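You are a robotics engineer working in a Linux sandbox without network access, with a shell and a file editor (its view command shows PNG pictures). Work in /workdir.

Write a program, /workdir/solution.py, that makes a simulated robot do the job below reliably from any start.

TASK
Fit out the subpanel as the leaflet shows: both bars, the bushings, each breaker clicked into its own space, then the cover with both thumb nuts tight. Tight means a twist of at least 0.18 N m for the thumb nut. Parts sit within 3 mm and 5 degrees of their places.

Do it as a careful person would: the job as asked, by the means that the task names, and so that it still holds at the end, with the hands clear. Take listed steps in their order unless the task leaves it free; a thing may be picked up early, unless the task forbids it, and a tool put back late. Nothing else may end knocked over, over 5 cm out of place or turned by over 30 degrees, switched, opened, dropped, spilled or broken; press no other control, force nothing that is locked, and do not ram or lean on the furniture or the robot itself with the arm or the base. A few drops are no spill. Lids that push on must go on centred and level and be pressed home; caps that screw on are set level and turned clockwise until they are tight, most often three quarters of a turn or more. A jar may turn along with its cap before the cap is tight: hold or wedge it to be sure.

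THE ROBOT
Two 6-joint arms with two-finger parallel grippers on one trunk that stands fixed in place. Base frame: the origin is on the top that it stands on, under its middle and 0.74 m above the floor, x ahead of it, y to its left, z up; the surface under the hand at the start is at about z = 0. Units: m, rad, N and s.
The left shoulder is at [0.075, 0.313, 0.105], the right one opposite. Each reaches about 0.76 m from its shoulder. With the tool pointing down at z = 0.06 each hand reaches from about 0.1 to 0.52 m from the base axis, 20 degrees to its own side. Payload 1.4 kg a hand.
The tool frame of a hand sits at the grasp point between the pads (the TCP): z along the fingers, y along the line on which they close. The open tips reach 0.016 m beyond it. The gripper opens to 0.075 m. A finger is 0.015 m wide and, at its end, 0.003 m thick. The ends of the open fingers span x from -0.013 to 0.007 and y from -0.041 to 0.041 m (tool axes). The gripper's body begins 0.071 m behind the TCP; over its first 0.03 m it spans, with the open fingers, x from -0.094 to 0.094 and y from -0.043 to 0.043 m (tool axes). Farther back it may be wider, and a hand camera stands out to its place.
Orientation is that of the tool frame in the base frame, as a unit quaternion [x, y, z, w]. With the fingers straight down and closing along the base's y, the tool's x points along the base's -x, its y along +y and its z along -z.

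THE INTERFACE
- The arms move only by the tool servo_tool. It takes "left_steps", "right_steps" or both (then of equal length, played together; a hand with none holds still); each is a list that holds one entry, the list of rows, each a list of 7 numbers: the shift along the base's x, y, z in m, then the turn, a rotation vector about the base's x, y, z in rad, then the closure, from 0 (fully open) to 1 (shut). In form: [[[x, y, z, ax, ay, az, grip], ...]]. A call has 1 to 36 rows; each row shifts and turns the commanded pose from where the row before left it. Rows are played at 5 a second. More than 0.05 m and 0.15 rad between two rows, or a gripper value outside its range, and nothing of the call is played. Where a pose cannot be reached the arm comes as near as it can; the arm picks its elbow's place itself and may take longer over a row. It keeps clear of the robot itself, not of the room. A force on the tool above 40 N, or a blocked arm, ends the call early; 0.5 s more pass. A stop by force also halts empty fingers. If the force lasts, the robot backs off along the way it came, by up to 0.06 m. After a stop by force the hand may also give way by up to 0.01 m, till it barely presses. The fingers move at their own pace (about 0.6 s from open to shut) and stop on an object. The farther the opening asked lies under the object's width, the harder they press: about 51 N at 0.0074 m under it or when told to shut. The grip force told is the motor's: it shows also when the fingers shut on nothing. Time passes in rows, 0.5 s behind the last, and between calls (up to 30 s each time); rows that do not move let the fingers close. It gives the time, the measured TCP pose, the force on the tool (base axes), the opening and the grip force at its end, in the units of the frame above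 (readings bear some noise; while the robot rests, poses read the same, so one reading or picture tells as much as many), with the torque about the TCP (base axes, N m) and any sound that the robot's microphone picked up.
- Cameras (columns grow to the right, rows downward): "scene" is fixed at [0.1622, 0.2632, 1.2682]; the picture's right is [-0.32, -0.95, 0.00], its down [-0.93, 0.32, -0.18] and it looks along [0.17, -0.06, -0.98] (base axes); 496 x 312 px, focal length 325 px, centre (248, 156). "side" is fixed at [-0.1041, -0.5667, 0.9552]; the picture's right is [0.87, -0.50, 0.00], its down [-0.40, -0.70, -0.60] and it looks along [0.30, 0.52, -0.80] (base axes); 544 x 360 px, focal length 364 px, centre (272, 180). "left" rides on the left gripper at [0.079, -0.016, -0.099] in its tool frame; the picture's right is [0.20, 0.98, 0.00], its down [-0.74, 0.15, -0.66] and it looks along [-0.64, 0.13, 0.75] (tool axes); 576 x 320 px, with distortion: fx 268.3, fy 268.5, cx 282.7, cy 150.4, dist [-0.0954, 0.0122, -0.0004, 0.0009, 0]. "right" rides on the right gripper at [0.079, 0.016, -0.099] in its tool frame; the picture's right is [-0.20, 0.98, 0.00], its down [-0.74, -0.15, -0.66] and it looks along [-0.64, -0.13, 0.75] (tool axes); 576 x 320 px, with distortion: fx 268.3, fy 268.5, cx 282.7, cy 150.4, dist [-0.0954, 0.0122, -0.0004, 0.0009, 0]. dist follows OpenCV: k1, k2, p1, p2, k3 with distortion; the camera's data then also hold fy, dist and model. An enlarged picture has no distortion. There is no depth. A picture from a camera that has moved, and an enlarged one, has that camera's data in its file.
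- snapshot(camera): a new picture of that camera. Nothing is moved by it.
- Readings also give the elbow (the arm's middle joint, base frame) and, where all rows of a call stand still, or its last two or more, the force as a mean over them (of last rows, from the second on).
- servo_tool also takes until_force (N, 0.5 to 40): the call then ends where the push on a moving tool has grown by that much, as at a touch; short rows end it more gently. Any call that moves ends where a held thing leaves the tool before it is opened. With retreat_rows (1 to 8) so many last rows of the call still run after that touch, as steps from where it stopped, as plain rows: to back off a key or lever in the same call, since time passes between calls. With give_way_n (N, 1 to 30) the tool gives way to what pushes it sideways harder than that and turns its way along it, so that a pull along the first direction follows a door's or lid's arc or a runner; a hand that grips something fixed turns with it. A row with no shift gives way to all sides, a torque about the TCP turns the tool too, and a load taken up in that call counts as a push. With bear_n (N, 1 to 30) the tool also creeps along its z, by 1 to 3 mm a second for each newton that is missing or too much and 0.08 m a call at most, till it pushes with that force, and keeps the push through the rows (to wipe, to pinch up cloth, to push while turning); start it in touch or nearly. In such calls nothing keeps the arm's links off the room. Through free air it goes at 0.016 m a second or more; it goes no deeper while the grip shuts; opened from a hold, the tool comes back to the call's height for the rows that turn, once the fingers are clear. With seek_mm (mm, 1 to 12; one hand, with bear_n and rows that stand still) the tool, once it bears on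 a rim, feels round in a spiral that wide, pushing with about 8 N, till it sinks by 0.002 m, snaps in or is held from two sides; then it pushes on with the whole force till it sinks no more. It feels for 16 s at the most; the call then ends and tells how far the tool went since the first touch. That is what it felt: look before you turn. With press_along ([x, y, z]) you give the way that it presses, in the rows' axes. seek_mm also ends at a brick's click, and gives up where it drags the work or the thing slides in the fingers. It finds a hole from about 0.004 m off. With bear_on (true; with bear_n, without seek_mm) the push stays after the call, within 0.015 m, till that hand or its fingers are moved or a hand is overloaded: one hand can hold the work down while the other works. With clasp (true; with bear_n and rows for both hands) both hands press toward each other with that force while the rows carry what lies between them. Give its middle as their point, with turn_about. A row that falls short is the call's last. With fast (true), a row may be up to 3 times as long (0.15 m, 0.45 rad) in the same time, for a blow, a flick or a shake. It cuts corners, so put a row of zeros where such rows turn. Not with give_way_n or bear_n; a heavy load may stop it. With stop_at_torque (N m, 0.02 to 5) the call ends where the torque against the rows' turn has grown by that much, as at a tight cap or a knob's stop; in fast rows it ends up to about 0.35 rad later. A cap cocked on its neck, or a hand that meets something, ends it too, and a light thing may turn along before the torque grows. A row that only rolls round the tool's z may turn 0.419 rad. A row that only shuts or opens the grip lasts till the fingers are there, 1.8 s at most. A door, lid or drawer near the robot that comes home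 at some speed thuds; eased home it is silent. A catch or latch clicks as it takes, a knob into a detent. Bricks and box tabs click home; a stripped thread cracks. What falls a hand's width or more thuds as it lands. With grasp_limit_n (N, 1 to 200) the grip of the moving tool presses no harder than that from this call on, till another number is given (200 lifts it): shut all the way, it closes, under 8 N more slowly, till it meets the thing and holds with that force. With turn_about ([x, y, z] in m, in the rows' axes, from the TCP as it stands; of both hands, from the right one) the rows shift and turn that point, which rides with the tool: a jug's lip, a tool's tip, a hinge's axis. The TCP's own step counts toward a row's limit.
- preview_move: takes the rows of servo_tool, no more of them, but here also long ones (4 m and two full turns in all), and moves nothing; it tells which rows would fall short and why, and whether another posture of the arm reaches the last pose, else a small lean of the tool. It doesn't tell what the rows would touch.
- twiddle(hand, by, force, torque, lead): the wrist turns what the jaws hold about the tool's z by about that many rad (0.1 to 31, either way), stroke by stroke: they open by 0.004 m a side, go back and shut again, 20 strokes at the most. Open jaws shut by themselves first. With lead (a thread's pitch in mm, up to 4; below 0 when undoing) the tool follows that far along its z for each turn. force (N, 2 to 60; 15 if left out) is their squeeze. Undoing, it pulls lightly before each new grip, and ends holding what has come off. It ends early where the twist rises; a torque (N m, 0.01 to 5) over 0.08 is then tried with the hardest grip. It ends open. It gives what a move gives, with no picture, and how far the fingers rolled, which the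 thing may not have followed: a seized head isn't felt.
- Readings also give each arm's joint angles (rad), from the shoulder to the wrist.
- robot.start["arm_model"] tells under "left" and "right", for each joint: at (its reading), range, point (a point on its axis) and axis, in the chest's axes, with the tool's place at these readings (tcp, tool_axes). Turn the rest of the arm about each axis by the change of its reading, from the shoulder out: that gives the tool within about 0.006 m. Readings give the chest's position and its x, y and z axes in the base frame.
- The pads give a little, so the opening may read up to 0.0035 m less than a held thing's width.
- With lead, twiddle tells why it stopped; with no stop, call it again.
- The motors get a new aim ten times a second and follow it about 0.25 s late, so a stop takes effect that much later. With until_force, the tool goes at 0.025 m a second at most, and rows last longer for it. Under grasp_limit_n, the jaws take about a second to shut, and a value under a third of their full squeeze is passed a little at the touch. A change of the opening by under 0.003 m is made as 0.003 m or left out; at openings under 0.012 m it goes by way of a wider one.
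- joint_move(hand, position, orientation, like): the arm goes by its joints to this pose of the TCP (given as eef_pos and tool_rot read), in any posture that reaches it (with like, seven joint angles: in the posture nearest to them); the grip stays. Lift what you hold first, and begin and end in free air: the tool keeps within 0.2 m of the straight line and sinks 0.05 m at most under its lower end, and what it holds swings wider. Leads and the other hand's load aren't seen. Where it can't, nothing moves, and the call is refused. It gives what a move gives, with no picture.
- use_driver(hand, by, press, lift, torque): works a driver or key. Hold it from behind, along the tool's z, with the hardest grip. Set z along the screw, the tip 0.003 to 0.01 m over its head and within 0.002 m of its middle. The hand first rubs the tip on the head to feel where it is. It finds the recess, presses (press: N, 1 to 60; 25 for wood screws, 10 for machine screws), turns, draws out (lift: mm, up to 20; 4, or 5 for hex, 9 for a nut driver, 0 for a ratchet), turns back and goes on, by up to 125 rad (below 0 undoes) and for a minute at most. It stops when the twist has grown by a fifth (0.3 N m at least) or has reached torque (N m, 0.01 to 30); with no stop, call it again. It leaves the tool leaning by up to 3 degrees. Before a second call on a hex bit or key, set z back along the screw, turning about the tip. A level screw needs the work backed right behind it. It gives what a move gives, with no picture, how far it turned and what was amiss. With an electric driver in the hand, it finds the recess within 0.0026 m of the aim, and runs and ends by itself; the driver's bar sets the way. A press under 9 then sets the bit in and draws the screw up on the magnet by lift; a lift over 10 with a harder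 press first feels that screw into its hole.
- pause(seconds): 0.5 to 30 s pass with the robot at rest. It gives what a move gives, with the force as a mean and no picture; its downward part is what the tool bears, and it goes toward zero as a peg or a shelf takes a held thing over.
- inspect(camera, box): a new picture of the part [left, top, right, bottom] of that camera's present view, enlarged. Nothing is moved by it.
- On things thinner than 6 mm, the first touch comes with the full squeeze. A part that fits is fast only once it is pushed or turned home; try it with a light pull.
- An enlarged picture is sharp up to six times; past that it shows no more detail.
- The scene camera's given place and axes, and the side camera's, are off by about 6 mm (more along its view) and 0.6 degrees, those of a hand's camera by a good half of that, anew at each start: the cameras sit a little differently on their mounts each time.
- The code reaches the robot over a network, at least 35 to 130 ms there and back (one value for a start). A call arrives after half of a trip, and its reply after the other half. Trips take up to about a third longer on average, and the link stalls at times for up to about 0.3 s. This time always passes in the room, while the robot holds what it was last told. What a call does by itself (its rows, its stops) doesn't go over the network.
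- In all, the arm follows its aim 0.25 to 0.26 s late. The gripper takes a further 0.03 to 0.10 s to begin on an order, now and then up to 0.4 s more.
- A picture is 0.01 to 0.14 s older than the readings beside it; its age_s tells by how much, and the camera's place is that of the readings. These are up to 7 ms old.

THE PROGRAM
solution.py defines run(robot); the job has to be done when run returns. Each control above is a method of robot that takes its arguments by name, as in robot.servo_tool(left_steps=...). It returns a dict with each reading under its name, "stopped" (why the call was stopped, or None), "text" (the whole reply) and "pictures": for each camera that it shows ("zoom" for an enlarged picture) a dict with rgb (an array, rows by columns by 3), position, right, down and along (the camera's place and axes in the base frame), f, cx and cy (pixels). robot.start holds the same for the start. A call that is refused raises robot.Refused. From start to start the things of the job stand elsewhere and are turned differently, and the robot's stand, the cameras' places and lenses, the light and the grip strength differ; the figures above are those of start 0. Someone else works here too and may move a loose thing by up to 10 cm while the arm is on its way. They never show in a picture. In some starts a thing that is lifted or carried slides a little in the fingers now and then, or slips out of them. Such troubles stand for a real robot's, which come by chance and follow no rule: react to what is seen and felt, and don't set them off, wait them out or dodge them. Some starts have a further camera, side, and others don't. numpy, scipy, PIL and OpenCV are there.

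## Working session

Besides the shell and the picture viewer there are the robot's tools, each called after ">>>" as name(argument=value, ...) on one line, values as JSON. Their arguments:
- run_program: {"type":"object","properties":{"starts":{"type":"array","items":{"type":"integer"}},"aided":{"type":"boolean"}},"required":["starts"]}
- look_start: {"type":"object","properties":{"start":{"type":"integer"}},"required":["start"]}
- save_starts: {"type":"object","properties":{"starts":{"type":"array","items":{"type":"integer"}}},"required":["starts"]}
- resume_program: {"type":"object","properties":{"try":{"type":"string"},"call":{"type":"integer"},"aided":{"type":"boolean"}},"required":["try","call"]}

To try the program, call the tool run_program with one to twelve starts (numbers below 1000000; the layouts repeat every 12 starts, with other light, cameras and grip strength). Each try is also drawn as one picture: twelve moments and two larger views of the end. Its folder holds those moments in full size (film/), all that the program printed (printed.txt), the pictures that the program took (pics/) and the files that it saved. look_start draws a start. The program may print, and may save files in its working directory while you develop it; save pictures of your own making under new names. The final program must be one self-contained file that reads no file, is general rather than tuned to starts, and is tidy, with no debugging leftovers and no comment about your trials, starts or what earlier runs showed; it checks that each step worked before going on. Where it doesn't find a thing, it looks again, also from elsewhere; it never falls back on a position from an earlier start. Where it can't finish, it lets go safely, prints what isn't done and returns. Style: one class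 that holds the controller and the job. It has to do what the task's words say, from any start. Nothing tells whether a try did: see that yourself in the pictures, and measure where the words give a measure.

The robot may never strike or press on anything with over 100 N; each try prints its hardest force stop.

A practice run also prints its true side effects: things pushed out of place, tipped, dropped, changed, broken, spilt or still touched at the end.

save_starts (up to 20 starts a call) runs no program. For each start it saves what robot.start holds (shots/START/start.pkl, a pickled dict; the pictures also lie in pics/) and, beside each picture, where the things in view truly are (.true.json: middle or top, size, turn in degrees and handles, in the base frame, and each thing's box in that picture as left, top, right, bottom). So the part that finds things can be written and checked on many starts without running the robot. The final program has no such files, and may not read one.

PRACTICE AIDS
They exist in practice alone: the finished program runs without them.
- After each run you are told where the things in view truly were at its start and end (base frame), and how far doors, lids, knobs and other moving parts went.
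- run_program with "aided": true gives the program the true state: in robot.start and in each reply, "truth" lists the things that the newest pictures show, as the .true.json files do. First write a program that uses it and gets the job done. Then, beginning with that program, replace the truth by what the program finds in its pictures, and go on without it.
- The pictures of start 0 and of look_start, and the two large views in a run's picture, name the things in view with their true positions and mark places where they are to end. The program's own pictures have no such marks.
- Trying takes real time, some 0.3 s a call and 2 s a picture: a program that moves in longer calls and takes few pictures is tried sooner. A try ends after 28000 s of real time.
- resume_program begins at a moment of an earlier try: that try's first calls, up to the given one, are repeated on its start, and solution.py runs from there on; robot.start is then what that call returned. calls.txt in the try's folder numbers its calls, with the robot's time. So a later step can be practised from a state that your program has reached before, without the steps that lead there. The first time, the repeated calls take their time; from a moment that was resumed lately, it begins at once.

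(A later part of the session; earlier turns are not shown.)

```bash
cd /workdir; cat src/g_move.py
```

```text
    # ------------------------------------------------------------ room to move

    def other(self, a):
        return self.arms[a is self.arms[0]]

    def obstacles(self, skip=None):
        return ([(t.kind.shape, self.place_of(t), BYSTANDERS.get(t.kind.name, 0)) for t in self.things
                 if t is not skip and (t.parent is None or t.parent is self.box)]
                + [(FOOT, a.plate, 0) for a in self.arms])

    def over_slats(self, points):
        i, j = np.moveaxis(np.rint((points[..., :2] - TABLE_CORNER) / CELL).astype(int).clip(0, np.array(TABLE_CELLS) - 1), -1, 0)
        return np.hypot(self.to_slats[i, j], np.maximum(points[..., 2] - 0.012, 0))

    def room(self, a, postures, gap, skip=None, beside=None, most=0.025):
        """For postures of an arm, the least room that is left round it, and the height of its lowest point.

        The thing named by skip is left out, whether it lies or is held; beside is the other arm's posture.
        """
        frames, b = links(a.base, postures), self.other(a)
        local, needs = hand_points(a.name, gap)
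        points, bodies, stout = apply(frames[6], local), capsules(frames), np.zeros(len(needs))
        if a.held and a.held is not skip:
            skin = apply(a.held.T, a.held.kind.skin)
            points = np.concatenate([points, apply(frames[6], skin)], 1)
            needs, stout = np.r_[needs, 0.02 * norm(skin, axis=1)], np.r_[stout, 0.1 * norm(skin, axis=1)]
        lowest, own = points[..., 2].min(1), (from_capsules(points, bodies[:3]) - stout).min(1)
        balls = [(p + t * (q - p), radius + 0.008) for p, q, radius in bodies[3:] for t in (0.33, 0.67, 1)]
        points = np.concatenate([points, np.stack([p for p, _ in balls], 1)], 1)
        needs = np.r_[needs, [radius for _, radius in balls]]
        theirs = links(b.base, self.posture(b) if beside is None else beside)
        theirs = POLE + capsules(theirs) + [(theirs[5][:3, 3], theirs[6][:3, 3], 0.11)]
        around = np.minimum(from_capsules(points, theirs) - 0.005 - needs, 3 * (points[..., 2] - needs))
        if skip is None or skip.kind.name != "cover":
            around = np.minimum(around, self.over_slats(points) - needs)
        return np.min([own, around.min(1), clearance(self.obstacles(skip), points, needs, most)], 0), lowest

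    def nearest(self, a, T):
        """The posture that brings the tool to a place, leaning from the pose as far as the joints need it."""
        offsets, q = self.x[a.slot][OFFSETS], inverse(a.base, T)[0]
        low, high = JOINT_LOW + offsets + [0.05, 0.05, 0.45, 0.05, 0.05, 0.05], upper_limits(q[2]) + offsets - 0.05
        if (q > low).all() and (q < high).all():
            return q
        return least_squares(lambda q: untwist(inv(T) @ forward(a.base, q)) * np.repeat([60, 1], 3),
                             q.clip(low + 0.01, high - 0.01), bounds=(low, high), max_nfev=30).x

    def clear_way(self, a, corners, gap):
        """Postures along straight lines between some, if they keep clear of everything and, far from the ends, high."""
        way = np.vstack([corners[0]] + [np.linspace(p, q, int(np.abs(q - p).max() / 0.025) + 2)[1:] for p, q in zip(corners, corners[1:])])
        T = forward(a.base, way)
        gone = np.r_[0, np.cumsum(norm(np.diff(T[:, :3, 3], axis=0), axis=1) + 0.05 * norm(np.diff(way, axis=0), axis=1))]
        i = np.unique(np.r_[np.searchsorted(gone, np.arange(0, gone[-1], 0.012)), len(way) - 1])
        room, lowest = self.room(a, way[i], gap)
        from_ends = np.array([gone[i], gone[-1] - gone[i]])
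        need_room = np.minimum(room[[0, -1], None] - 0.002 - 0.3 * np.maximum(room[[0, -1], None], 0) + 0.12 * from_ends, 0.015).min(0)
        need_height = np.minimum(lowest[[0, -1], None] - 0.012 + 0.45 * from_ends, 0.078).min(0)
        return way if (room >= need_room).all() and (lowest >= need_height).all() else None

    def route(self, a, goal, gap):
        """A clear way to a posture: straight, or lifted at the ends, or by way of postures higher up."""
        ends, rng = (self.posture(a), goal), np.random.default_rng(0)
        if self.room(a, goal[None], gap)[0][0] < -2 * MM:
            raise RuntimeError(f"the {a.name} arm has no room where it is to go")
        first, last = ([q] + [self.nearest(a, shifted(forward(a.base, q), dz * UP)) for dz in (0.025, 0.05, 0.08)] for q in ends)
        trials = [first[:i] + last[:j][::-1] for i, j in ((1, 1), (2, 2), (3, 3), (4, 4), (1, 3), (3, 1), (2, 4), (4, 2))]
        for share, i, j in [(share, i, j) for share in (0.4, 1) for i, j in ((3, 3), (1, 1), (4, 4), (1, 4), (4, 1))]:
            raised = [q + share * (np.r_[q[0], RAISED, 0, q[5]] - q) for q in (first[i - 1], last[j - 1])]
            trials.append(first[:i] + raised + last[:j][::-1])
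        for _ in range(60):
            i, j = rng.integers(1, 5, 2)
            middle = (ends[0] + ends[1]) / 2
            raised = [np.r_[q[0], RAISED, 0, q[5]] + rng.normal(size=6) * [0.3, 0.3, 0.3, 0.3, 0.3, 0.5]
                      for q in (ends if rng.random() < 0.6 else [middle])]
            trials.append(first[:i] + [q.clip(JOINT_LOW + 0.17, JOINT_HIGH - 0.17) for q in raised] + last[:j][::-1])
        for corners in trials:
            way = self.clear_way(a, corners, gap)
            if way is not None:
                return way
        raise RuntimeError(f"the {a.name} arm finds no clear way")

    # ------------------------------------------------------------ moving

    def play(self, a, poses, origin=None, **options):
        """Lead the tool through poses, as its readings go. Tells why it was stopped, if it was.

        The rows start from the last reading, which makes up for how far the tool had trailed, or from an origin.
        """
        poses = [a.read if origin is None else origin, *poses]
        rows = [[*map(float, B[:3, 3] - A[:3, 3]), *map(float, rotvec(B @ inv(A))), float(np.clip(1 - a.opening / OPEN, 0, 1))]
                for A, B in zip(poses, poses[1:])]
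        for first in range(0, len(rows), 36):
            self.read(self.robot.servo_tool(**{a.name + "_steps": [rows[first:first + 36]]}, **options))
            if self.reply["stopped"]:
                break
        return self.reply["stopped"]

    def reading_for(self, a, q):
        """What the tool's pose reads when the joints truly stand at q."""
        learnt = self.x[a.slot]
        return forward(a.plate, q - bend(a.plate, q - bend(a.plate, q, learnt), learnt))

    def travel(self, a, goal, opening=None, alone=False):
        """Go to a posture by a clear way, after the other arm has made room."""
        b = self.other(a)
        if not alone and np.abs(self.posture(b) - self.parking(b)).max() > 0.15:
            self.travel(b, self.parking(b), alone=True)
        if opening is not None and opening < a.opening - 0.003:
            self.set_fingers(a, opening)
        way = self.route(a, goal, a.gap if opening is None else opening)
        a.opening = a.opening if opening is None or a.gap < opening else opening
        T = forward(a.base, way)
        effort = np.r_[0, np.cumsum(np.max([norm(np.diff(T[:, :3, 3], axis=0), axis=1) / 0.042, norm(rotvec(T[1:] @ inv(T[:-1])), axis=1) / 0.13,
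                                            np.abs(np.diff(way, axis=0)).max(1) / 0.16], 0) + 1e-9)]
        rows = int(effort[-1]) + 5
        pace = np.minimum(np.minimum(np.arange(rows), np.arange(rows)[::-1]) * 0.3 + 0.2, 1)
        at = np.cumsum(pace) / pace.sum() * effort[-1]
        poses = [self.reading_for(a, q) for q in np.array([np.interp(at, effort, column) for column in way.T]).T]
        stopped = self.play(a, poses)
        if stopped or distance(a.read, poses[-1])[0] > 0.015:
            a.astray = not stopped
            raise RuntimeError(f"the {a.name} arm was held up on its way: {stopped}")
        if opening is not None and opening != a.opening:
            self.set_fingers(a, opening)

    @staticmethod
    def parking(a, swing=1.9):
        return np.r_[np.sign(a.plate[1, 3]) * swing, RAISED, 0, 0]

    def reading_at(self, a, T):
        return self.reading_for(a, inverse(a.base, T @ inv(twist(self.x[a.slot][LOCAL])))[0])

    def glide(self, a, T, speed=0.06, **options):
        """Move the tool straight to a true pose nearby. Tells why it was stopped, if it was."""
        goal = self.reading_at(a, T)
        shift, angle = distance(a.read, goal)
        rows = int(max(shift / (0.2 * speed), angle / (60 * speed))) + 1
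        return self.play(a, [between(a.read, goal, (i + 1) / rows) for i in range(rows)], **options)

    def settle(self, a, T, within=0.6 * MM, tries=4, speed=0.06, **options):
        """Bring the tool to a true pose nearby, through free air, and make up for the joints' friction."""
        for _ in range(tries):
            shift, angle = distance(self.tool(a), T)
            if shift < within and angle < 0.3 + 0.5 * within / MM:
                break
            stopped = self.glide(a, T, speed, **options)
            shift, angle = distance(self.tool(a), T)
            if stopped or shift > 0.009 or angle > 3:
                a.astray = not stopped
                raise RuntimeError(f"the {a.name} hand was held up: {stopped}")

    def aim_anew(self, a):
        """Bring an arm's command, which has run away from the arm, back to just above where it is."""
        T = self.reading_for(a, self.nearest(a, shifted(self.tool(a), 0.02 * UP)))
        a.astray = False
        self.read(self.robot.joint_move(hand=a.name, position=T[:3, 3].tolist(), like=list(self.reply[a.name + "_joint angles"]),
                                        orientation=Rotation.from_matrix(T[:3, :3]).as_quat().tolist()))

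    def set_fingers(self, a, opening, **options):
        a.opening = opening
        self.play(a, [a.read], **options)

    # ------------------------------------------------------------ planning how a thing gets to its place

    def strain(self, a, thing, places, grasps, exact=True, slack=0.0):
        """The cost of holding a thing at places by grasps; only the exact one heeds what is in the way."""
        q, margin = self.reach(a, np.array(places)[:, None] @ np.array([g.G for g in grasps]).reshape(-1, 4, 4))
        cost = np.where(margin > -0.02 * slack, 0.35 * np.exp(-np.maximum(margin, 0) / 0.15), np.inf)
        which = np.isfinite(cost)
        if exact and which.any():
            openings = np.broadcast_to([g.opening for g in grasps], cost.shape)[which]
            room = self.room(a, q[which], openings, thing, self.parking(self.other(a)), 0.012)[0]
            cost[which] += np.where(room > -MM * slack, 1.5 * np.exp(-np.maximum(room, 0) / 0.003), np.inf)
        return cost

    def reach(self, a, tools):
        """Postures for tool poses, and what the joints have to spare (rad) there and a little higher up."""
        offsets = self.x[a.slot][OFFSETS]
        q, margin = inverse(a.base, tools, offsets)
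        return q, np.minimum(margin - 0.055, inverse(a.base, shifted(tools, 0.02 * UP), offsets)[1] - 0.02)

    def first_grasps(self, thing, banned):
        """The grasps to plan with, and what it costs each arm to begin with each."""
        grasps, here = list(thing.kind.grasps), self.place_of(thing)
        if thing.parent is not None and thing.parent is not self.box:
            grasps.append(NS(**{**vars(thing.grasp), "G": inv(thing.T)}))
            return grasps, np.array([[np.inf] * (len(grasps) - 1) + [0 if a is thing.parent else np.inf] for a in self.arms])

        def costs(some):
            cost = np.array([self.strain(a, thing, [here], some)[0] for a in self.arms])
            for a, T in banned:
                cost[self.arms.index(a), [max(np.divide(distance(here @ g.G, T), (0.012, 12))) < 1 for g in some]] = np.inf
            return cost

        begin = costs(grasps)
        if (begin + [g.cost for g in grasps]).min() > 1.5:
            odd = odd_grasps(thing.kind, here, lambda tools: np.any([self.reach(a, tools)[1] > 0 for a in self.arms], 0))
            cost = costs(odd)
            best = np.argsort(cost.min(0) + [g.cost for g in odd])[:8]
            grasps, begin = grasps + [odd[i] for i in best], np.c_[begin, cost[:, best]]
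        return grasps, begin

    def free_spots(self, thing):
        """Spots on the table where a thing could be put down, with the cost of each."""
        radius = norm((thing.kind.shape.corners - thing.kind.shape.centre)[:, :2], axis=1).max()
        spots = grid(600, 20) + [0, self.box.T[1, 3], 0.01]
        spots = spots[(spots[:, 0] > 0.05) & (spots[:, 0] < 0.53)]
        obstacles = self.obstacles(thing) + [(SLAB, self.place_of(t) * [[1], [1], [0], [1]] + np.diag([0, 0, 1, 0]), 0)
                                             for t in self.loose() if t is not thing and t.kind.name == "cover"]
        room = np.min([clearance(obstacles, spots[:, None], np.zeros(1), radius + 0.07), self.over_slats(spots),
                       from_capsules(spots, POLE), *[norm(spots - a.plate[:3, 3], axis=1) - 0.09 for a in self.arms]], 0) - radius
        picked = []
        for i in np.argsort(norm(spots - self.box.T[:3, 3], axis=1) / 10 - room):
            if room[i] > 0.015 and all(norm(spots[i] - spots[j]) > 0.045 for j in picked):
                picked.append(i)
        return spots[picked] * [1, 1, 0], 0.8 * np.exp(-room[picked] / 0.02)

    def plan(self, thing, goals, banned=()):
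        """The next carry on the cheapest way to one of the goals: arm, grasp, where to, and whether that is the goal.

        Arms and grasps change at spots on the table. What is in the way is only worked out for the spots on that way.
        Banned are pairs of an arm and a tool pose that have failed.
        """
        k, here = thing.kind, self.place_of(thing)
        grasps, begin = self.first_grasps(thing, banned)
        own = np.array([g.cost for g in grasps]) + 1
        at_goals = np.array([[self.fitting_strain(a, thing, goal, grasps, banned) for a in self.arms] for goal in goals])
        places, stay, at_places = [], np.zeros(0), np.zeros((0, *begin.shape))
        if np.isfinite(begin.min()) and (begin + own + at_goals.min(0)).min() > 2.4:
            spots, costs = self.free_spots(thing)
            costs += 0.6 * (norm(spots - here[:3, 3], axis=1) + norm(spots - self.box.T[:3, 3], axis=1))
            lying = max(k.rests, key=lambda rest: rest[2, :3] @ here[2, :3])
            for rest in [k.rests[0]] + [lying] * (lying is not k.rests[0]):
                more = [shifted(rz(yaw) @ rest, spot) for spot in spots for yaw in range(0, 360, 15)]
                above = [i for i, g in enumerate(grasps) if (rest is lying if g.odd else self.above_table(rest @ g.G, g.opening))]
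                table = np.full((len(more), *begin.shape), np.inf)
                for n, a in enumerate(self.arms) if more else ():
                    table[:, n, above] = self.strain(a, thing, more, [grasps[i] for i in above], False) + 0.1
                places, at_places, stay = places + more, np.concatenate([at_places, table]), np.r_[stay, np.repeat(costs, 24)]
        exact, regular = np.zeros(len(places), bool), np.where([g.odd for g in grasps], np.inf, own)
        while exact.sum() < 200:
            onward, from_place = at_goals.min(0), np.full(len(places), np.inf)
            for _ in range(3 if places else 0):
                from_place = stay + 0.025 * exact.sum() * ~exact + (at_places + regular + onward).min((1, 2))
                onward = np.minimum(onward, (at_places + from_place[:, None, None]).min(0))
            total, carries = begin + own + onward, []
            cost = total.min()
            if not np.isfinite(cost):
                break
            while len(carries) < 5 and (not carries or carries[-1][2] is not None):
                n, i = np.unravel_index(total.argmin(), total.shape)
                p = None if at_goals[:, n, i].min() <= onward[n, i] else (at_places[:, n, i] + from_place).argmin()
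                carries.append((n, i, p))
                total = total if p is None else at_places[p] + regular + onward
            unsure = [p for _, _, p in carries if p is not None and not exact[p]]
            if not unsure:
                n, i, p = carries[0]
                return NS(thing=thing, arm=self.arms[n], grasp=grasps[i], final=p is None, cost=cost,
                          place=goals[at_goals[:, n, i].argmin()] if p is None else places[p])
            for p in unsure:
                exact[p] = True
                for n, a in enumerate(self.arms):
                    chosen = np.flatnonzero(np.isfinite(at_places[p, n]))
                    at_places[p, n, chosen] = self.strain(a, thing, [places[p]], [grasps[i] for i in chosen])[0]
        return None

    @staticmethod
    def above_table(T, opening):
        points, needs = hand_points("left", opening)
        return (points @ T[2, :3] + T[2, 3] > needs).all()

    def fitting_strain(self, a, thing, goal, grasps, banned):
        """The cost of holding a thing in its place, or as near to it as the fingers can go."""
        cost = np.array([g.fitting for g in grasps])
        which = np.flatnonzero(np.isfinite(cost))
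        short = np.array([self.held_short(thing.kind, grasps[i]) for i in which])
        raised = [NS(G=shifted(grasps[i].G, height * UP), opening=grasps[i].opening) for i, height in zip(which, short)]
        cost[which] += self.strain(a, thing, [goal], raised)[0] + 40 * short
        for b, T in banned:
            cost[which[[b is a and max(np.divide(distance(goal @ g.G, T), (0.012, 8))) < 1 for g in raised]]] = np.inf
        return cost

    @staticmethod
    def held_short(k, grasp):
        """How far above its seat a thing has to be let go, so that the fingers stay off the box's rim."""
        if k.name != "bushing" or grasp.axis != 0:
            return 0.0
        tips = apply(grasp.G, finger_points(0.032, 2 * MM))
        return (RIM + 3 - NOTCH_SEAT) * MM - tips[np.abs(tips[:, 1]) < 0.008, 2].min()
```

```bash
cd /workdir; head -c 29000 src/h_job.py
```

```text
    # ------------------------------------------------------------ getting to know the room

    def look(self, source, first=()):
        v = self.picture(source)
        self.check(v, first)
        if source is self.scene or self.lacking(STOCK):
            self.search(v)
        return v

    def lacking(self, names):
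        """Whether a thing was lost from its place, or one of these kinds is still to be found."""
        return any(t.lost for t in self.things) or any(self.missing(name) for name in names if name != "carton")

    def survey(self, names):
        """Look over the table from above until these kinds are found, with the arms out of the way if need be."""
        for swing in (None, 1.9, 0.6, 2.45, -0.3):
            for a in self.arms if swing is not None else ():
                if not a.held:
                    self.travel(a, self.parking(a, swing), alone=True)
            self.look(self.scene)
            if not self.lacking(names):
                break

    def viewpoints(self, a, point):
        """Postures with plenty of room, from which a hand's camera sees a point well."""
        azimuth, rng = np.arctan2(*(point - a.base[:3, 3])[1::-1]), np.random.default_rng(1)
        Q = rng.uniform([azimuth - 0.9, -0.5, 0.9, 0.2, -0.8, -1.9], [azimuth + 0.9, 0.9, 2.2, 1.36, 0.8, 1.9], (30000, 6))
        x, y, z = apply(inv(forward(a.base, Q) @ a.lens), point[None])[:, 0].T
        Q = Q[(z > 0.2) & (z < 0.38) & (np.abs(x / z) < 0.35) & (np.abs(y / z + 0.15) < 0.15) & (np.abs(Q[:, 0]) < 2.4)][:200]
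        if not len(Q):
            return Q
        room, lowest = self.room(a, Q, OPEN, beside=self.parking(self.other(a)), most=0.05)
        return Q[(room > 0.04) & (lowest > 0.12)]

    def calibrate(self, a, count):
        """Look at the box from very different postures, to learn where the hand and its camera truly are."""
        Q, used = self.viewpoints(a, apply(self.box.T, self.box.kind.shape.centre)), []
        for n in range(count):
            far = np.min([norm((Q - q) * [1, 1.5, 1.5, 1.5, 1.5, 0.7], axis=1) for q in used], 0) if used else np.zeros(len(Q))
            used.append(Q[(far - 0.2 * np.abs(Q - self.posture(a)).max(1)).argmax()])
            self.travel(a, used[-1])
            self.look(a) if n > 1 else self.check(self.picture(a))

    def sweep(self, names):
        """Go over the table with the hands' cameras, from where a thing was last seen, until these kinds are found."""
        start = next((self.place_of(t)[:3, 3] for t in self.things if t.lost), self.box.T[:3, 3]) * [1, 1, 0]
        points = [p for p in grid(1600, 170) + start if -0.15 < p[0] < 0.72 and abs(p[1] - self.box.T[1, 3]) < 0.75]
        for point in sorted(points, key=lambda p: norm(p - start)):
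            a = min(self.arms, key=lambda a: abs(norm(point - a.base[:3, 3]) - 0.38) + 0.1 * (norm(a.q - self.parking(a)) < 0.3))
            Q = self.viewpoints(a, point)
            if len(Q) and not a.held and any(map(self.missing, names)):
                steep = (forward(a.base, Q) @ a.lens)[:, 2, 2]
                self.travel(a, Q[(steep + 0.15 * np.abs(Q - self.posture(a)).max(1)).argmin()])
                self.look(a)

    # ------------------------------------------------------------ taking and putting down

    def hover(self, a, T, opening=None):
        self.travel(a, self.nearest(a, shifted(T, HOVER * UP)), opening)

    def rise(self, a, height=HOVER):
        self.settle(a, forward(a.base, self.nearest(a, shifted(self.tool(a), height * UP))), 5 * MM, speed=0.08)

    def corners_of(self, thing, grow=0.0):
        s = thing.kind.shape
        return apply(self.place_of(thing), s.corners + grow * np.sign(s.corners - s.centre))

    def heed_news(self):
        """Give up a carry whose plan a picture has put out of date."""
        if self.news:
            raise RuntimeError("a thing is not as it was thought to be")

    def take(self, a, thing, g):
        """Pick a thing up by a grasp."""
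        k = thing.kind
        self.hover(a, thing.T @ g.G, g.opening)
        for _ in range(3):
            self.fade(thing.slot, 1, spread(1, 1, 0, 0, 0, 1.5))
            self.look(a, [thing])
            self.heed_news()
            over = self.nearest(a, shifted(thing.T @ g.G, HOVER * UP))
            shift, angle = distance(self.tool(a), forward(a.base, over))
            if shift < 0.008 and angle < 6:
                break
            self.travel(a, over)
        if k.name != "cover":
            self.observe(self.picture(a, self.corners_of(thing, 0.004)), thing)
        self.heed_news()
        T = thing.T @ g.G
        self.banned.append((a, T))
        if not np.isfinite(self.strain(a, thing, [thing.T], [g], slack=1.0)).all():
            raise RuntimeError(f"there is no room to take the {k.name} this way")
        self.settle(a, shifted(T, 0.022 * UP), 2.5 * MM, 2, until_force=22)
        self.settle(a, shifted(T, 0.006 * UP), 1.5 * MM, 2, until_force=20)
        self.settle(a, T, 1.0 * MM, 2)
        self.set_fingers(a, 0.0)
        if not g.width - 0.005 < a.gap < g.opening - 0.006:
            self.let_go(a, g)
            raise RuntimeError(f"the fingers did not close on the {k.name}")
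        self.hand_over(thing, a, self.tool(a) @ inv(g.G), spread(*[0.1] * 6))
        self.loosen(thing, spread(2, 1, 2, 8, 8, 8) if g.odd else spread(1.3, 0.2, 1.6, 0.5, 0.8, 0.5))
        thing.grasp = g
        self.banned.pop()
        self.rise(a, 0.03)
        self.look_at_load(a)

    def holds(self, a):
        """Whether the fingers still have their thing between them."""
        if a.held and a.gap < a.held.grasp.width - 0.005:
            a.held.lost = True
            self.hand_over(a.held, None, self.place_of(a.held), spread(*[5] * 6))
        return a.held is not None

    def look_at_load(self, a, v=None):
        """See how the thing in a hand sits; it may have slid in the fingers, which only a close picture can settle."""
        thing, close = a.held, v is None
        if not self.holds(a):
            raise RuntimeError(f"the {thing.kind.name} has left the fingers")
        v = self.picture(a, self.corners_of(thing, 0.008)) if close else v
        self.loosen(thing, spread(0.4, 0.05, 0.4, 0.1, 0.5, 0.1))
        H, place, s = self.sensitivity(v, thing), self.place_of(thing), thing.kind.shape
        L = np.kron(np.eye(2), self.tool(a)[:3, :3]) @ lever(apply(thing.T, s.centre) - [0, 0, 0.01])
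        still, slid = (track(v, thing.kind, place, H @ self.P @ H.T + spread(*[0.2] * 6) + L @ doubt @ L.T)
                       for doubt in (0 * SLIDE, SLIDE))
        if slid.match > still.match + 0.1 and slid.count > 0.5 * still.count:
            if not close:
                return self.look_at_load(a)
            self.hand_over(thing, a, slid.T, spread(*[0.2] * 6))
            self.loosen(thing, spread(1.5, 0.2, 1.5, 0.5, 3, 0.5))
        self.observe(v, thing)
        self.heed_news()

    def let_go(self, a, grasp):
        self.set_fingers(a, grasp.opening)
        self.rise(a)

    def carry_to(self, a, place):
        return place @ inv(a.held.T)

    def put_down(self, a, place):
        """Set the thing in a hand down on the table."""
        thing = a.held
        self.hover(a, self.carry_to(a, place))
        self.look(a)
        self.look_at_load(a)
        T = self.carry_to(a, place)
        self.settle(a, shifted(T, 0.010 * UP), 2.0 * MM, 2)
        self.settle(a, shifted(T, 0.003 * UP), 1.2 * MM, 2)
        self.glide(a, shifted(T, -1.0 * MM * UP), 0.02)
        self.hand_over(thing, None, settled(thing.kind, self.place_of(thing)), spread(1.5, 1.5, 0.1, 0.1, 0.1, 2))
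        self.let_go(a, thing.grasp)

    def fetch(self, name, seats):
        """Get a thing of a kind into a hand, held so that it can go into one of its seats (box frame)."""
        for _ in range(8):
            goals, held, self.news = [self.box.T @ seat for seat in seats], [a.held for a in self.arms if a.held], False
            plans = [self.plan(t, goals, self.banned) for t in held or self.loose() if t.kind.name == name]
            carry = min(filter(None, plans), key=lambda c: c.cost, default=None)
            if carry is None:
                self.banned.clear()
                raise RuntimeError(f"no way was found to fetch a {name}")
            if not held:
                self.take(carry.arm, carry.thing, carry.grasp)
            if carry.final:
                return carry.arm, inv(self.box.T) @ carry.place
            self.put_down(carry.arm, carry.place)
        raise RuntimeError(f"the {name} did not get into a fitting grasp")

    # ------------------------------------------------------------ fitting things into the box

    def held_at(self, a, seat, height, aside=(0, 0)):
        """The tool pose that holds a thing some height over its seat, and aside from it (mm)."""
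        return self.box.T @ mm(*aside, height) @ seat @ inv(a.held.T)

    def misfit(self, thing, seat):
        """How far a thing is from a seat: shift (mm, box axes) and turn (degrees)."""
        T = inv(self.box.T) @ self.place_of(thing)
        return (T[:3, 3] - seat[:3, 3]) / MM, np.degrees(rotvec(T @ inv(seat)))

    def sight(self, a):
        """See the box and the thing in the hand in one picture."""
        v = self.picture(a)
        self.observe(v, self.box)
        self.look_at_load(a, v)

    def line_up(self, a, seat, entry):
        """Bring the thing in a hand to just over where it starts to enter its seat, clear of a neighbour."""
        aside = np.array([0, -5 if a.held.kind.cap else 0])
        self.travel(a, self.nearest(a, self.held_at(a, seat, entry + 25, aside)))
        self.sight(a)
        self.settle(a, self.held_at(a, seat, entry + 7, aside / 2), 2 * MM, 2, until_force=20)
        self.settle(a, self.held_at(a, seat, entry + 3.5), 1.2 * MM, 2)

    def feel_height(self, a, error):
        """Learn from a touch that the thing in a hand is so much (mm) higher than was thought."""
        H = np.zeros((1, len(self.x)))
        H[0, a.held.slot][:3] = self.tool(a)[2, :3]
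        self.loosen(a.held, spread(1, 0, 1, 0, 0, 0))
        self.sight(a)
        self.learn(H, np.array([error * MM]), H @ self.P @ H.T + (0.7 * MM) ** 2)

    def enter(self, a, seat, entry, height):
        """Lower the thing in a hand to a height (mm) over its seat; where it catches at the entry, try a little aside."""
        for aside in NUDGES:
            self.sight(a)
            self.settle(a, self.held_at(a, seat, entry + 2.7, aside), 0.6 * MM, 4)
            for force in (8, 10):
                self.glide(a, self.held_at(a, seat, height - 1, aside), 0.015, until_force=force)
                reached = self.misfit(a.held, seat)[0][2]
                if reached < height + 2:
                    return
            if reached < entry - 6:
                return
            if a.held.kind.family in ("bar", "nut") and aside is NUDGES[0]:
                self.feel_height(a, entry - reached)
            self.settle(a, self.held_at(a, seat, entry + 3), 1.5 * MM, 3)
        raise RuntimeError(f"the {a.held.kind.name} does not go in")

    def press(self, a, force):
        """Press straight down up to a force or a snap, and ease off again. Tells whether it snapped."""
        for _ in range(12):
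            stopped = self.play(a, [shifted(a.read, -2.5 * MM * UP)])
            if stopped or self.snapped or a.force[2] > force:
                break
        for _ in range(3):
            if a.force[2] > 5:
                self.play(a, [shifted(a.read, a.force[2] / 3.2 * MM * UP)])
        return self.snapped

    def sits(self, a, thing, seat):
        """See whether a thing that was let go sits in its seat."""
        v = self.picture(a)
        self.observe(v, self.box)
        seen = self.observe(v, thing).seen
        shift, angles = self.misfit(thing, seat)
        return bool(seen) and norm(shift) < 2.2 and norm(angles[:2 if thing.kind.name == "nut" else 3]) < 3.5

    def push_home(self, a, thing, seat):
        """Press a bushing down with the tips of the shut fingers."""
        tips = pose(self.place_of(thing)[:3, 3], self.tool(a)[:3, :3]) @ mm(1, 0, -16)
        tips = shifted(tips, (26 + 6) * MM * UP)
        self.set_fingers(a, 0.0)
        self.settle(a, tips, 1.5 * MM, 3)
        self.glide(a, shifted(tips, -(7 + self.misfit(thing, seat)[0][2]) * MM * UP), 0.015, until_force=15)
        self.press(a, 15)
        self.rise(a)
        self.hand_over(thing, self.box, self.box.T @ seat, spread(0.7, 0.7, 4, 3, 3, 1))

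    def install(self, a, seat):
        """Fit the thing in a hand into its seat, let go of it and check it."""
        thing, k = a.held, a.held.kind
        entry, short = ENTRY[k.family], self.held_short(k, thing.grasp) / MM
        self.line_up(a, seat, entry)
        self.snapped = False
        self.enter(a, seat, entry, short + (k.name == "nut"))
        if not short and k.name != "nut" and not self.press(a, 33 if k.cap else 15) and k.cap:
            self.rise(a, 0.02)
            raise RuntimeError(f"the {k.name} did not click in")
        self.hand_over(thing, self.box, self.box.T @ mm(z=short / 2) @ seat, spread(0.7, 0.7, 1.5 + short / 2, 1.5, 1.5, 1))
        self.let_go(a, thing.grasp)
        done = self.sits(a, thing, seat)
        if not done and k.name == "bushing" and norm(self.misfit(thing, seat)[0][:2]) < 3:
            self.push_home(a, thing, seat)
            done = self.sits(a, thing, seat)
        if not done and not k.cap:
            self.hand_over(thing, None, self.place_of(thing), spread(*[2] * 6))
            raise RuntimeError(f"the {k.name} does not sit right")

    # ------------------------------------------------------------ screwing

    def stroke(self, nut, seat, grasp):
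        """The arm that can turn a nut farthest at a time, the nut's pose in mid-stroke and half the stroke (degrees)."""
        places = seat @ rz(np.arange(0, 540, 6))
        costs = np.array([self.strain(a, nut, self.box.T @ places, [grasp])[:, 0] for a in self.arms])
        for half in range(13, 2, -1):
            sums = np.lib.stride_tricks.sliding_window_view(costs, 2 * half + 1, axis=1).sum(2)
            if np.isfinite(sums.min()):
                n, i = np.unravel_index(sums.argmin(), sums.shape)
                return self.arms[n], places[i + half], 6 * half
        raise RuntimeError("there is no room to turn the nut")

    def roll(self, a, centre, grasp, to, step, **options):
        """Turn a grasp about a nut's axis to some angle, in steps (degrees). Tells why it was stopped, if it was."""
        now = np.degrees(rotvec(inv(self.box.T @ centre) @ self.tool(a) @ inv(grasp.G))[2])
        tools = self.box.T @ centre @ rz(np.linspace(now, to, int(abs(to - now) / step) + 2)) @ grasp.G
        origin, *poses = [self.reading_at(a, T) for T in tools]
        return self.play(a, poses, origin, **options)

    def screw(self, seat):
        """Run the nut on a post down with a light grip, and tighten it with the hardest one."""
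        nut = min((t for t in self.things if t.kind.name == "nut"), key=lambda t: norm(self.misfit(t, seat)[0]))
        grasp = min(nut.kind.grasps, key=lambda g: g.fitting)
        a, centre, half = self.stroke(nut, seat, grasp)
        self.hover(a, self.box.T @ centre @ rz(half) @ grasp.G, grasp.opening)
        self.observe(self.picture(a), self.box)
        T = self.box.T @ centre @ rz(half) @ grasp.G
        self.settle(a, shifted(T, 0.022 * UP), 1.5 * MM, 3)
        self.settle(a, shifted(T, 0.003 * UP), 1.5 * MM, 2, until_force=15)
        turned, firm, hard = 0, 0, False
        while firm < 2 and turned < 10 * 360:
            self.settle(a, T, 1.5 * MM, 2)
            self.set_fingers(a, 0.0 if hard else grasp.width - 0.004)
            if hard:
                stopped = self.roll(a, centre, grasp, max(half - 64, -half), 2, stop_at_torque=0.32 if turned < 8 * 360 else 0.24)
            else:
                stopped = self.roll(a, centre, grasp, -half, 13, stop_at_torque=0.12, fast=True)
            firm = firm + 1 if hard and stopped and "torque" in stopped else 0
            turned += 60 if hard or stopped else 2 * half
            hard = bool(stopped) or turned > 6 * 360 and not hard
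            self.set_fingers(a, grasp.opening)
            self.roll(a, centre, grasp, half, 13, fast=True)
        self.hand_over(nut, self.box, self.box.T @ mm(z=1) @ seat, spread(0.5, 0.5, 3, 1, 1, 1))
        self.rise(a)
        if firm < 2 or not self.sits(a, nut, seat):
            raise RuntimeError("the nut is not tight")

    # ------------------------------------------------------------ the job

    def recover(self):
        """Get the hands up and clear after a step has gone wrong."""
        for a in self.arms:
            if a.astray:
                self.aim_anew(a)
            if not self.holds(a) and a.opening < 0.01:
                self.set_fingers(a, 0.02)
            if self.room(a, self.posture(a)[None], a.gap)[0][0] < 0.005:
                self.glide(a, forward(a.base, self.nearest(a, shifted(self.tool(a), 0.03 * UP))))

    def persist(self, what, work, *arguments):
        """Try a piece of work until it is done. Tells whether it was."""
        self.banned = []
        for attempt in range(10):
            try:
                if attempt:
                    self.recover()
                work(*arguments)
                return True
            except (RuntimeError, np.linalg.LinAlgError, self.robot.Refused) as trouble:
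                print(f"{what}: {str(trouble)[:110]}")
        return False

    def prepare(self):
        self.survey(STOCK)
        if self.box is None:
            raise RuntimeError("the box was not found")
        near = min(self.arms, key=lambda a: abs(a.base[1, 3] - self.box.T[1, 3]))
        self.calibrate(self.other(near), 6)
        self.calibrate(near, 8)
        self.busy = True

    def fit_out(self, name, seats):
        self.survey([name])
        if self.missing(name):
            self.sweep([name])
        self.things = [t for t in self.things if not t.lost]
        self.install(*self.fetch(name, seats))

    def withdraw(self):
        """Put down what the hands still hold, and swing the arms clear."""
        for a in self.arms:
            if a.held:
                spots, _ = self.free_spots(a.held)
                places = [shifted(rz(yaw) @ rest, spot) for rest in a.held.kind.rests for spot in spots for yaw in range(0, 360, 30)]
                held = NS(G=inv(a.held.T), opening=a.held.grasp.opening)
                self.put_down(a, places[self.strain(a, a.held, places, [held]).argmin()])
        for a in self.arms:
            self.travel(a, self.parking(a), alone=True)

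    def work(self):
        tasks = [("finding the things", self.prepare)]
        for name, seats in steps():
            tasks.append((f"fitting the {name}", self.fit_out, name, seats))
            if name == "nut":
                tasks.append(("tightening the nut", self.screw, mm(z=-THREAD) @ seats[0]))
        while tasks and self.persist(*tasks[0]):
            tasks.pop(0)
        self.persist("withdrawing", self.withdraw)
        print("Not done: " + ", ".join(task[0] for task in tasks) if tasks else "The subpanel is fitted out.")


ENTRY = {"bar": 10, "bushing": RIM - NOTCH_SEAT, "breaker": 11, "cover": POST_TOP - RIM, "nut": POST_TOP - RIM - 2 - THREAD}
NUDGES = [[0, 0], [0, 0], [1.2, 0], [-1.2, 0], [0, -1.2], [0, 1.2], [1.7, 1.7], [-1.7, -1.7], [1.7, -1.7], [-1.7, 1.7]]
SLIDE = spread(3, 0.1, 3, 0.3, 7, 0.3)


def steps():
    """The leaflet's steps: the kind of thing and the poses (box frame) in any of which it sits right."""
    def either_way(T):
        return [T @ rz(90), T @ rz(-90)]
    found = [("neutral bar", either_way(mm(BAR_X, BAR_Y, BAR_SEAT))), ("ground bar", either_way(mm(BAR_X, -BAR_Y, BAR_SEAT)))]
    found += [("bushing", either_way(mm(WALL_X, y, NOTCH_SEAT))) for y in NOTCHES]
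    left = 4 * PITCH
    for colour in BREAKERS:
        width = PITCH * (2 if colour == "orange" else 1)
        found.append((colour + " breaker", [mm(RAIL_X, left - width / 2, RAIL_TOP)]))
        left -= width
    return found + [("cover", [mm(z=RIM)])] + [("nut", [mm(POST_X, y, RIM + 2 + THREAD) @ rz(yaw) for yaw in range(0, 360, 45)])
                                                for y in (POST_Y, -POST_Y)]


def run(robot):
    Fitter(robot).work()
```

```bash
cd /workdir/dev; ls; cat harness.py full.py mk.py sm.sh ed.py rawlib.py ov.py; ls ../runs | tail -20
```

```text
__pycache__
cal1.py
cal2.py
cal_027_start12.pkl
cal_027_start43.pkl
core.py
dl.py
ed.py
full.py
harness.py
kin0.py
lag.py
lib0.py
mbox.py
mbox2.py
mbox3.py
mfing.py
mk.py
mparts.py
ortho.py
ov.py
rawlib.py
sm.sh
t_cal.py
t_cal2.py
t_cal3.py
t_col.py
t_find.py
t_foot.py
t_held.py
t_plan.py
t_plan2.py
t_vote.py
vis0.py
x1.py
x2.py
x3.py
x4.py
x5.py
x6.py
x7.py
x_collect.py
import pickle, time, os, traceback, json
np.set_printoptions(precision=4, suppress=True, linewidth=200)
def _f(x, n=1): return '[' + ' '.join('%.*f' % (n, v) for v in np.ravel(x)) + ']'
def _p(x): return _f(np.asarray(x)[:3] / MM) + _f(np.degrees(np.asarray(x)[3:]))
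def _short(k): return ''.join(w[:2] for w in k.name.split())
class Spy:
    def __init__(s, robot): s._r = robot; s.start = robot.start; s.Refused = robot.Refused; s.calls = 0; s.truth = None; s.pics = 0
    def __getattr__(s, name):
        def call(**kw):
            s.calls += 1; r = getattr(s._r, name)(**kw); s.pics += name == 'inspect'
            if r.get('truth') is not None: s.truth = r['truth']
            return r
        return call
class _P(pickle.Pickler):
    def persistent_id(s, o): return o.name if isinstance(o, NS) and hasattr(o, 'yaws') else None
class _U(pickle.Unpickler):
    def persistent_load(s, n): return KINDS[n]
class Dev(Fitter):
    SAVE, LIMIT = True, 2400
    def __init__(self, robot, state=None):
        self.out = open('log.txt', 'w'); self.t0 = time.time(); self.shown = None; self.npic = 0; spy = Spy(robot)
        if state:
            d = _U(open(state, 'rb')).load(); spy.calls = d.pop('calls'); self.__dict__.update(d); self.robot = spy; [vars(a).setdefault('astray', False) for a in self.arms]; vars(self).setdefault('refuted', [])
        else: super().__init__(spy)
    def log(self, *a):
        print('%4d %5.0f' % (self.robot.calls, self.reply.get('time_s', -1)), *a, file=self.out, flush=True)
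    def mark(self, tag):
        self.flush(); d = {k: v for k, v in self.__dict__.items() if k not in ('out', 'robot', 'shown', 't0', 'npic', 'persist')}
        d['reply'] = {k: v for k, v in self.reply.items() if k != 'pictures'}; d['calls'] = self.robot.calls
        _P(open('state_%d.pkl' % self.robot.calls, 'wb')).dump(d); self.log('== MARK', tag, 'real %.0f cpu %.0f pics %d rss %d' % (time.time() - self.t0, time.process_time(), self.robot.pics, __import__('resource').getrusage(0).ru_maxrss / 1000))
    def flush(self):
        if self.shown is not None:
            n, v, marks = self.shown; self.shown = None; sc = 1 if v.source is self.scene else 1.5
            im = cv2.resize(v.rgb[..., ::-1], None, fx=sc, fy=sc, interpolation=cv2.INTER_CUBIC)
            cs, _ = cv2.findContours(v.blind, cv2.RETR_LIST, cv2.CHAIN_APPROX_SIMPLE); cv2.polylines(im, [(c * sc).astype(np.int32) for c in cs], True, (255, 128, 0), 1)
            for uv, col in marks:
                for u in uv: cv2.circle(im, tuple(np.round(((u + .5) * sc - .5) * 8).astype(int)), 5, col, -1, cv2.LINE_AA, 3)
            cv2.putText(im, str(n), (4, 16), 0, 0.55, (255, 0, 255), 2); os.makedirs('ov', exist_ok=True); cv2.imwrite('ov/%d.jpg' % n, im, [cv2.IMWRITE_JPEG_QUALITY, 88])
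    def picture(self, source, around=None):
        self.flush(); v = super().picture(source, around); self.shown = (self.robot.calls, v, [])
        self.log('PIC', source.name, 'f %.0f' % v.f)
        if self.SAVE:
            os.makedirs('raw', exist_ok=True)
            _P(open('raw/%d.pkl' % self.robot.calls, 'wb')).dump(dict(jpg=cv2.imencode('.jpg', v.rgb, [cv2.IMWRITE_JPEG_QUALITY, 97, cv2.IMWRITE_JPEG_SAMPLING_FACTOR, cv2.IMWRITE_JPEG_SAMPLING_FACTOR_444])[1], T=v.T, f=v.f, c=v.c, blind=cv2.imencode('.png', v.blind)[1], source=source.name,
                tool=None if source is self.scene else self.tool(source), gap=getattr(source, 'gap', 0), truth=self.robot.truth,
                things=[(t.kind, self.place_of(t), 'table' if t.parent is None else 'box' if t.parent is self.box else 'hand', (lambda H: H @ self.P @ H.T)(self.sensitivity(v, t))) for t in self.things]))
        return v
    def true_error(self, thing):
        c = apply(self.place_of(thing), thing.kind.shape.centre); tr = [t for t in self.robot.truth or [] if thing.kind.name in t['name'].replace('double ', '')]
        if not tr: return ''
        t = min(tr, key=lambda t: norm(c - t['centre'])); return 'true-err ' + _f((c - t['centre']) / MM, 0) + ' tilt %s' % t['tilt']
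    def observe(self, v, thing):
        old, eye = self.place_of(thing), v.T; f = super().observe(v, thing); s = thing.kind.shape
        if distance(old, self.place_of(thing))[1] > 150: self.log('  FLIP', thing.kind.name); return f
        if f.count:
            w = NS(**{**vars(v), 'T': eye}); self.shown and self.shown[2].append((pixels(w, apply(f.T, s.edge[seen_edges(w, s, f.T, self.covering(w, thing))])), (0, 255, 0) if f.seen else (0, 0, 255)))
            j = getattr(f, 'verdict', None)
            self.log('  obs', _short(thing.kind), 'T' if thing.parent is None else 'B' if thing.parent is self.box else 'H', f.seen, 'n%d m%.2f s%.0f' % (f.count, f.match, getattr(f, 'surprise', -1)), _p(apart(s, f.T, old)), 'j%.2f sh%.2f' % (j.score, j.shown) if j else '', self.true_error(thing))
        return f
    def play(self, a, poses, origin=None, **o):
        r0 = a.read; r = super().play(a, poses, origin, **o); pickle.dump((a.name, r0, np.array(poses[-3:]), a.read, a.force, r, o), open('moves.pkl', 'ab')); txt = self.reply['text']
        odd = [l for l in txt.split('\n') if not l.startswith(('left', 'right', 'time_s', 'chest', 'truth', 'stopped'))]
        self.log('  mv', a.name[0], len(poses), _f(self.tool(a)[:3, 3] / MM), 'miss', _p(np.r_[a.read[:3, 3] - poses[-1][:3, 3], rotvec(a.read @ inv(poses[-1]))]), 'F', _f(a.force, 0), 'gap %.1f' % (a.gap / MM), 'tz %.2f' % self.reply[a.name + '_ft_torque'][2] if 'stop_at_torque' in o else '', o or '', (r or '')[:90], ' '.join(odd)[:300])
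        if not r and not o and distance(a.read, poses[-1])[0] > 0.008 and a.force[2] < 8: self.log('  TEXT', _f(a.q, 3), _f(self.reply[a.name + '_joint angles'], 3), [l[:400] for l in txt.split('\n') if not l.startswith(('left_', 'right_', 'time_s', 'chest', 'truth'))])
        if r and 'left the tool' in r: self.log('DROP', a.held and a.held.kind.name, _f(self.tool(a)[:3, 3] / MM, 0), 'box', _f(self.box.T[:2, 3] / MM, 0), r[:20], 'of', len(poses))
        return r
    def take(self, a, thing, g):
        self.log('TAKE', thing.kind.name, a.name, 'axis', g.axis, 'odd' * g.odd, 'lean %.0f' % np.degrees(np.arccos(np.clip(-(self.place_of(thing) @ g.G)[2, 2], -1, 1))), _f(self.place_of(thing)[:3, 3] / MM, 0))
        super().take(a, thing, g); self.log('  in hand vs grasp', _p(untwist(thing.T @ g.G)))
    def put_down(self, a, place):
        self.log('PUT', _f(place[:3, 3] / MM, 0)); super().put_down(a, place)
    def where(self, thing, seat, tag=''):
        d, r = self.misfit(thing, seat); self.log('  FIT', tag, _f(d), _f(r))
    def enter(self, a, seat, entry, height):
        self.where(a.held, seat, 'lined'); super().enter(a, seat, entry, height); self.where(a.held, seat, 'entered')
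    def press(self, a, force):
        r = super().press(a, force); self.log('  PRESS', r); return r
    def sits(self, a, thing, seat):
        r = super().sits(a, thing, seat); self.where(thing, seat, 'sits %s' % r); return r
    def hand_over(self, thing, parent, place, doubt):
        if parent is thing.parent and parent in self.arms: self.log('  SLID', _p(apart(thing.kind.shape, place, self.place_of(thing))))
        super().hand_over(thing, parent, place, doubt)
    def adopt(self, v, found):
        self.log('  ADOPT', found.kind.name, _f(found.T[:3, 3] / MM, 0), 'up', _f(found.T[2, :3]), 'score %.2f' % found.score); super().adopt(v, found)
    def recover(self):
        if self.reply['time_s'] > self.LIMIT: raise TimeoutError('dev limit')
        self.log('RECOVER'); super().recover()
    def persist(self, what, work, *args):
        def logged(*a):
            try: work(*a)
            except Exception as e: self.log('!! TROUBLE', what, repr(e)[:300]); raise
        self.log('STEP', what); r = super().persist(what, logged, *args); self.mark('done ' + what if r else 'FAILED ' + what); return r
    def cal(self):
        for a in self.arms: l = self.x[a.slot]; self.log('CAL', a.name, _f(np.degrees(l[:10]), 2), _p(l[BASE]), _p(l[MOUNT]))
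        self.log('CAL scene', _p(self.x[self.scene.slot]), 'box', _p(untwist(self.box.T)))
def guarded(body, robot, state=None):
    F = Dev(robot, state)
    try: body(F)
    except Exception as e:
        F.log(traceback.format_exc()); print('EXC', repr(e)[:200])
    F.mark('end')
def body(F):
    persist = F.persist
    def go_on(what, work, *args):
        if not persist(what, work, *args):
            print('FAILED', what)
            if any(a.held for a in F.arms): persist('withdraw', F.withdraw)
        return True
    F.persist = go_on
    try: F.work()
    finally: del F.persist; F.cal()
def run(robot): guarded(body,robot)
import sys,glob
def core(): return ''.join(open(f).read() for f in sorted(glob.glob('/workdir/src/[a-z]_*.py')))
if __name__=='__main__':
    src=core(); open('/workdir/dev/core.py','w').write(src)
    if len(sys.argv)>1:
        open('/workdir/solution.py','w').write(src+('' if sys.argv[1]=='final' else '\n\nimport sys; sys.path.insert(0,"/workdir/dev")\n'+''.join(open(f'/workdir/dev/{a}.py').read() for a in sys.argv[1:])))
#!/bin/bash
# summary of a run: repeated troubles are counted
for d in "$@"; do for f in /workdir/runs/$d*/log.txt; do echo "== $f"; grep -h "TROUBLE\|DROP\|FLIP\|FAILED\|SLID\|MARK end\|Traceback\|sits False" $f | sed 's/!! TROUBLE //; s/fitting the //; s/RuntimeError//; s/== MARK //' | cut -c1-${W:-120} | awk '{k=$0; sub(/^ *[0-9]+ +[0-9]+ /,"",k); if(k==p){n++}else{if(n)printf(" x%d",n+1); if(NR>1)print ""; printf("%s",$0); n=0}; p=k} END{if(n)printf(" x%d",n+1); print ""}' | head -${N:-25}; done; done
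import glob
def sub(f,a,b,n=1):
    f=glob.glob(f'/workdir/src/{f}_*.py')[0] if len(f)==1 else f
    s=open(f).read(); assert s.count(a)>=1,(f,a); open(f,'w').write(s.replace(a,b,n))
def method(f,name,new):
    """replace a whole def (method or function) by name"""
    import re
    f=glob.glob(f'/workdir/src/{f}_*.py')[0]; s=open(f).read()
    m=re.search(r'^( *)def %s\(.*?(?=\n\n+(?:\1)?[^\s]|\n\n+ {0,4}(?:def |@|# ---)|\n*\Z)'%name,s,re.S|re.M); assert m,name
    open(f,'w').write(s[:m.start()]+new.strip('\n')+s[m.end():])
import sys,glob; sys.path.insert(0,'/workdir'); sys.path.insert(0,'/workdir/dev')
exec(open('/workdir/dev/core.py').read()); exec(open('/workdir/dev/harness.py').read())
import mont
def raw(path):
    d=_U(open(path,'rb')).load(); v=view(dict(rgb=cv2.imdecode(d['jpg'],1),f=d['f'],cx=d['c'][0]+.5,cy=d['c'][1]+.5),d['T']); v.blind=cv2.imdecode(d['blind'],0); v.d=NS(**d); return v
def draw(v,items,scale=1,col=(0,255,0)):
    im=cv2.resize(v.rgb[...,::-1],None,fx=scale,fy=scale,interpolation=cv2.INTER_CUBIC)
    for s,T in items:
        for u in pixels(v,apply(T,s.edge[seen_edges(v,s,T)])): cv2.circle(im,tuple(np.round(((u+.5)*scale-.5)*8).astype(int)),5,col,-1,cv2.LINE_AA,3)
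    return im
class _R:
    Refused=KeyError; truth=None; calls=0
def state(run,call=None):
    n,s=run.split('_'); ps=sorted(glob.glob(f'/workdir/runs/{int(n):03d}_start{s}/state_*.pkl'),key=lambda p:int(p.split('_')[-1][:-4]))
    if call=='all': return [int(p.split('_')[-1][:-4]) for p in ps]
    F=Fitter.__new__(Fitter); F.__dict__.update(_U(open([p for p in ps if p.endswith(f'_{call}.pkl')][0],'rb')).load()); F.robot=_R(); return F
def pic(run,call):
    n,s=run.split('_'); return raw(f'/workdir/runs/{int(n):03d}_start{s}/raw/{call}.pkl')
import sys,glob; sys.path.insert(0,'/workdir'); import mont,cv2
# usage: ov.py run:call,call run:call ... [cols scale]
fs=[]; rest=[]
for a in sys.argv[1:]:
    if ':' in a:
        r,cs=a.split(':'); n,s=r.split('_'); fs+=[cv2.imread(f'/workdir/runs/{int(n):03d}_start{s}/ov/{c}.jpg') for c in cs.split(',')]
    else: rest.append(float(a))
mont.mont([f for f in fs if f is not None],'/workdir/v/a.png',int(rest[0]) if rest else 2,rest[1] if len(rest)>1 else 0.8)
015_start31
016_start31
017_start31
018_start31
019_start31
020_start31
021_start13
022_start13
023_start13
024_start13
025_start13
026_start13
027_start12
027_start43
028_start108
028_start109
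028_start111
028_start113
028_start115
028_start116
```

```bash
cd /workdir/runs; awk '$1>=960 && $1<=990' 028_start108/log.txt | grep -v "obs\|PIC" | cut -c1-420 | head -24; echo; awk '$1>=190 && $1<=200' 028_start108/log.txt | grep -v "obs\|PIC" | cut -c1-420 | head
```

```text
 960  1053   mv l 1 [281.9 143.8 84.7] miss [1.8 -1.2 0.6][-0.5 -0.5 0.0] F [0 -0 1] gap 17.8    
 961  1054   mv l 3 [284.1 142.9 130.1] miss [2.1 -0.9 0.5][-0.1 -0.2 0.0] F [0 1 -1] gap 17.8    
 962  1054   FIT sits True [-0.2 -0.7 0.8] [-0.1 -0.5 0.1]
 962  1054 == MARK done fitting the cover real 1083 cpu 134 pics 494 rss 611
 962  1054 STEP fitting the nut
 971  1054   ADOPT nut [96 -183 0] up [0.0 -0.0 1.0] score 2.40
 971  1054   ADOPT nut [502 -67 0] up [0.0 0.0 1.0] score 2.16
 971  1054 TAKE nut left axis 1  lean 20 [96 -183 0]
 972  1065   mv l 33 [115.8 -160.8 97.8] miss [19.1 17.7 30.5][1.9 2.9 10.4] F [0 2 1] gap 17.8    
 972  1065   TEXT [-1.450 0.634 1.028 1.080 0.182 0.338] [1.450 0.634 0.000 1.028 1.080 1.389 -0.339] ['left hand out of reach, approached as far as the arm can: row 30 (row 30: the arm would meet the other arm; short by 0.013 m and 0.087 rad)', "left joints allow a turn about the tool's z of: [0.0, -2.443]"]
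 972  1065 !! TROUBLE fitting the nut RuntimeError('the left arm was held up on its way: None')
 972  1065 RECOVER
 973  1065 RECOVER
 982  1065 TAKE nut left axis 1  lean 20 [96 -183 0]
 983  1070   mv l 6 [116.1 -162.7 97.6] miss [19.4 15.8 30.4][1.7 2.9 10.1] F [0 -2 0] gap 17.8    
 983  1070   TEXT [-1.450 0.641 1.018 1.081 0.184 0.344] [1.450 0.641 0.000 1.018 1.082 1.388 -0.342] ['left hand out of reach, approached as far as the arm can: row 2 (row 2: the arm would meet the other arm; short by 0.007 m and 0.035 rad)', "left joints allow a turn about the tool's z of: [0.0, -2.443]"]
 983  1070 !! TROUBLE fitting the nut RuntimeError('the left arm was held up on its way: None')
 983  1070 RECOVER
 984  1070 RECOVER
 985  1071   mv r 3 [-19.3 -562.0 290.2] miss [-0.2 1.8 0.5][-0.3 0.1 -0.1] F [1 2 -3] gap 50.4    

 190   203   mv l 2 [595.0 410.4 24.6] miss [-2.0 -0.1 -0.8][0.1 -0.2 0.1] F [4 -0 1] gap 23.5  {'until_force': 20}  
 191   204   mv l 1 [599.2 412.0 30.0] miss [2.3 1.6 5.1][0.2 -1.0 0.1] F [-5 0 -2] gap 23.5  {'until_force': 20}  
 192   205   mv l 1 [599.1 412.2 27.5] miss [2.2 1.7 8.5][0.7 -0.8 0.2] F [2 -2 12] gap 23.5    
 193   206   mv l 1 [598.6 411.7 25.6] miss [1.6 1.2 6.7][1.1 -1.0 0.1] F [-0 -3 18] gap 23.5    
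 194   207   mv l 1 [596.3 413.6 25.4] miss [-2.3 1.9 -0.4][0.3 0.8 -0.1] F [0 -2 16] gap 0.0    
 195   208   mv l 1 [601.7 412.0 25.7] miss [5.4 -1.7 0.8][-0.3 -1.4 -0.0] F [0 -3 16] gap 23.9    
 196   209   mv l 3 [594.3 412.4 54.9] miss [-7.5 0.6 -16.8][-1.3 2.4 0.0] F [-5 -1 -2] gap 23.9    
 196   209   TEXT [0.142 0.999 0.609 1.182 -0.462 -0.994] [-0.141 1.000 0.000 0.609 1.182 2.033 0.995] ["left joints allow a turn about the tool's z of: [0.175, -1.047]"]
 196   209 !! TROUBLE fitting the ground bar RuntimeError('the left hand was held up: None')
 196   209 RECOVER
```

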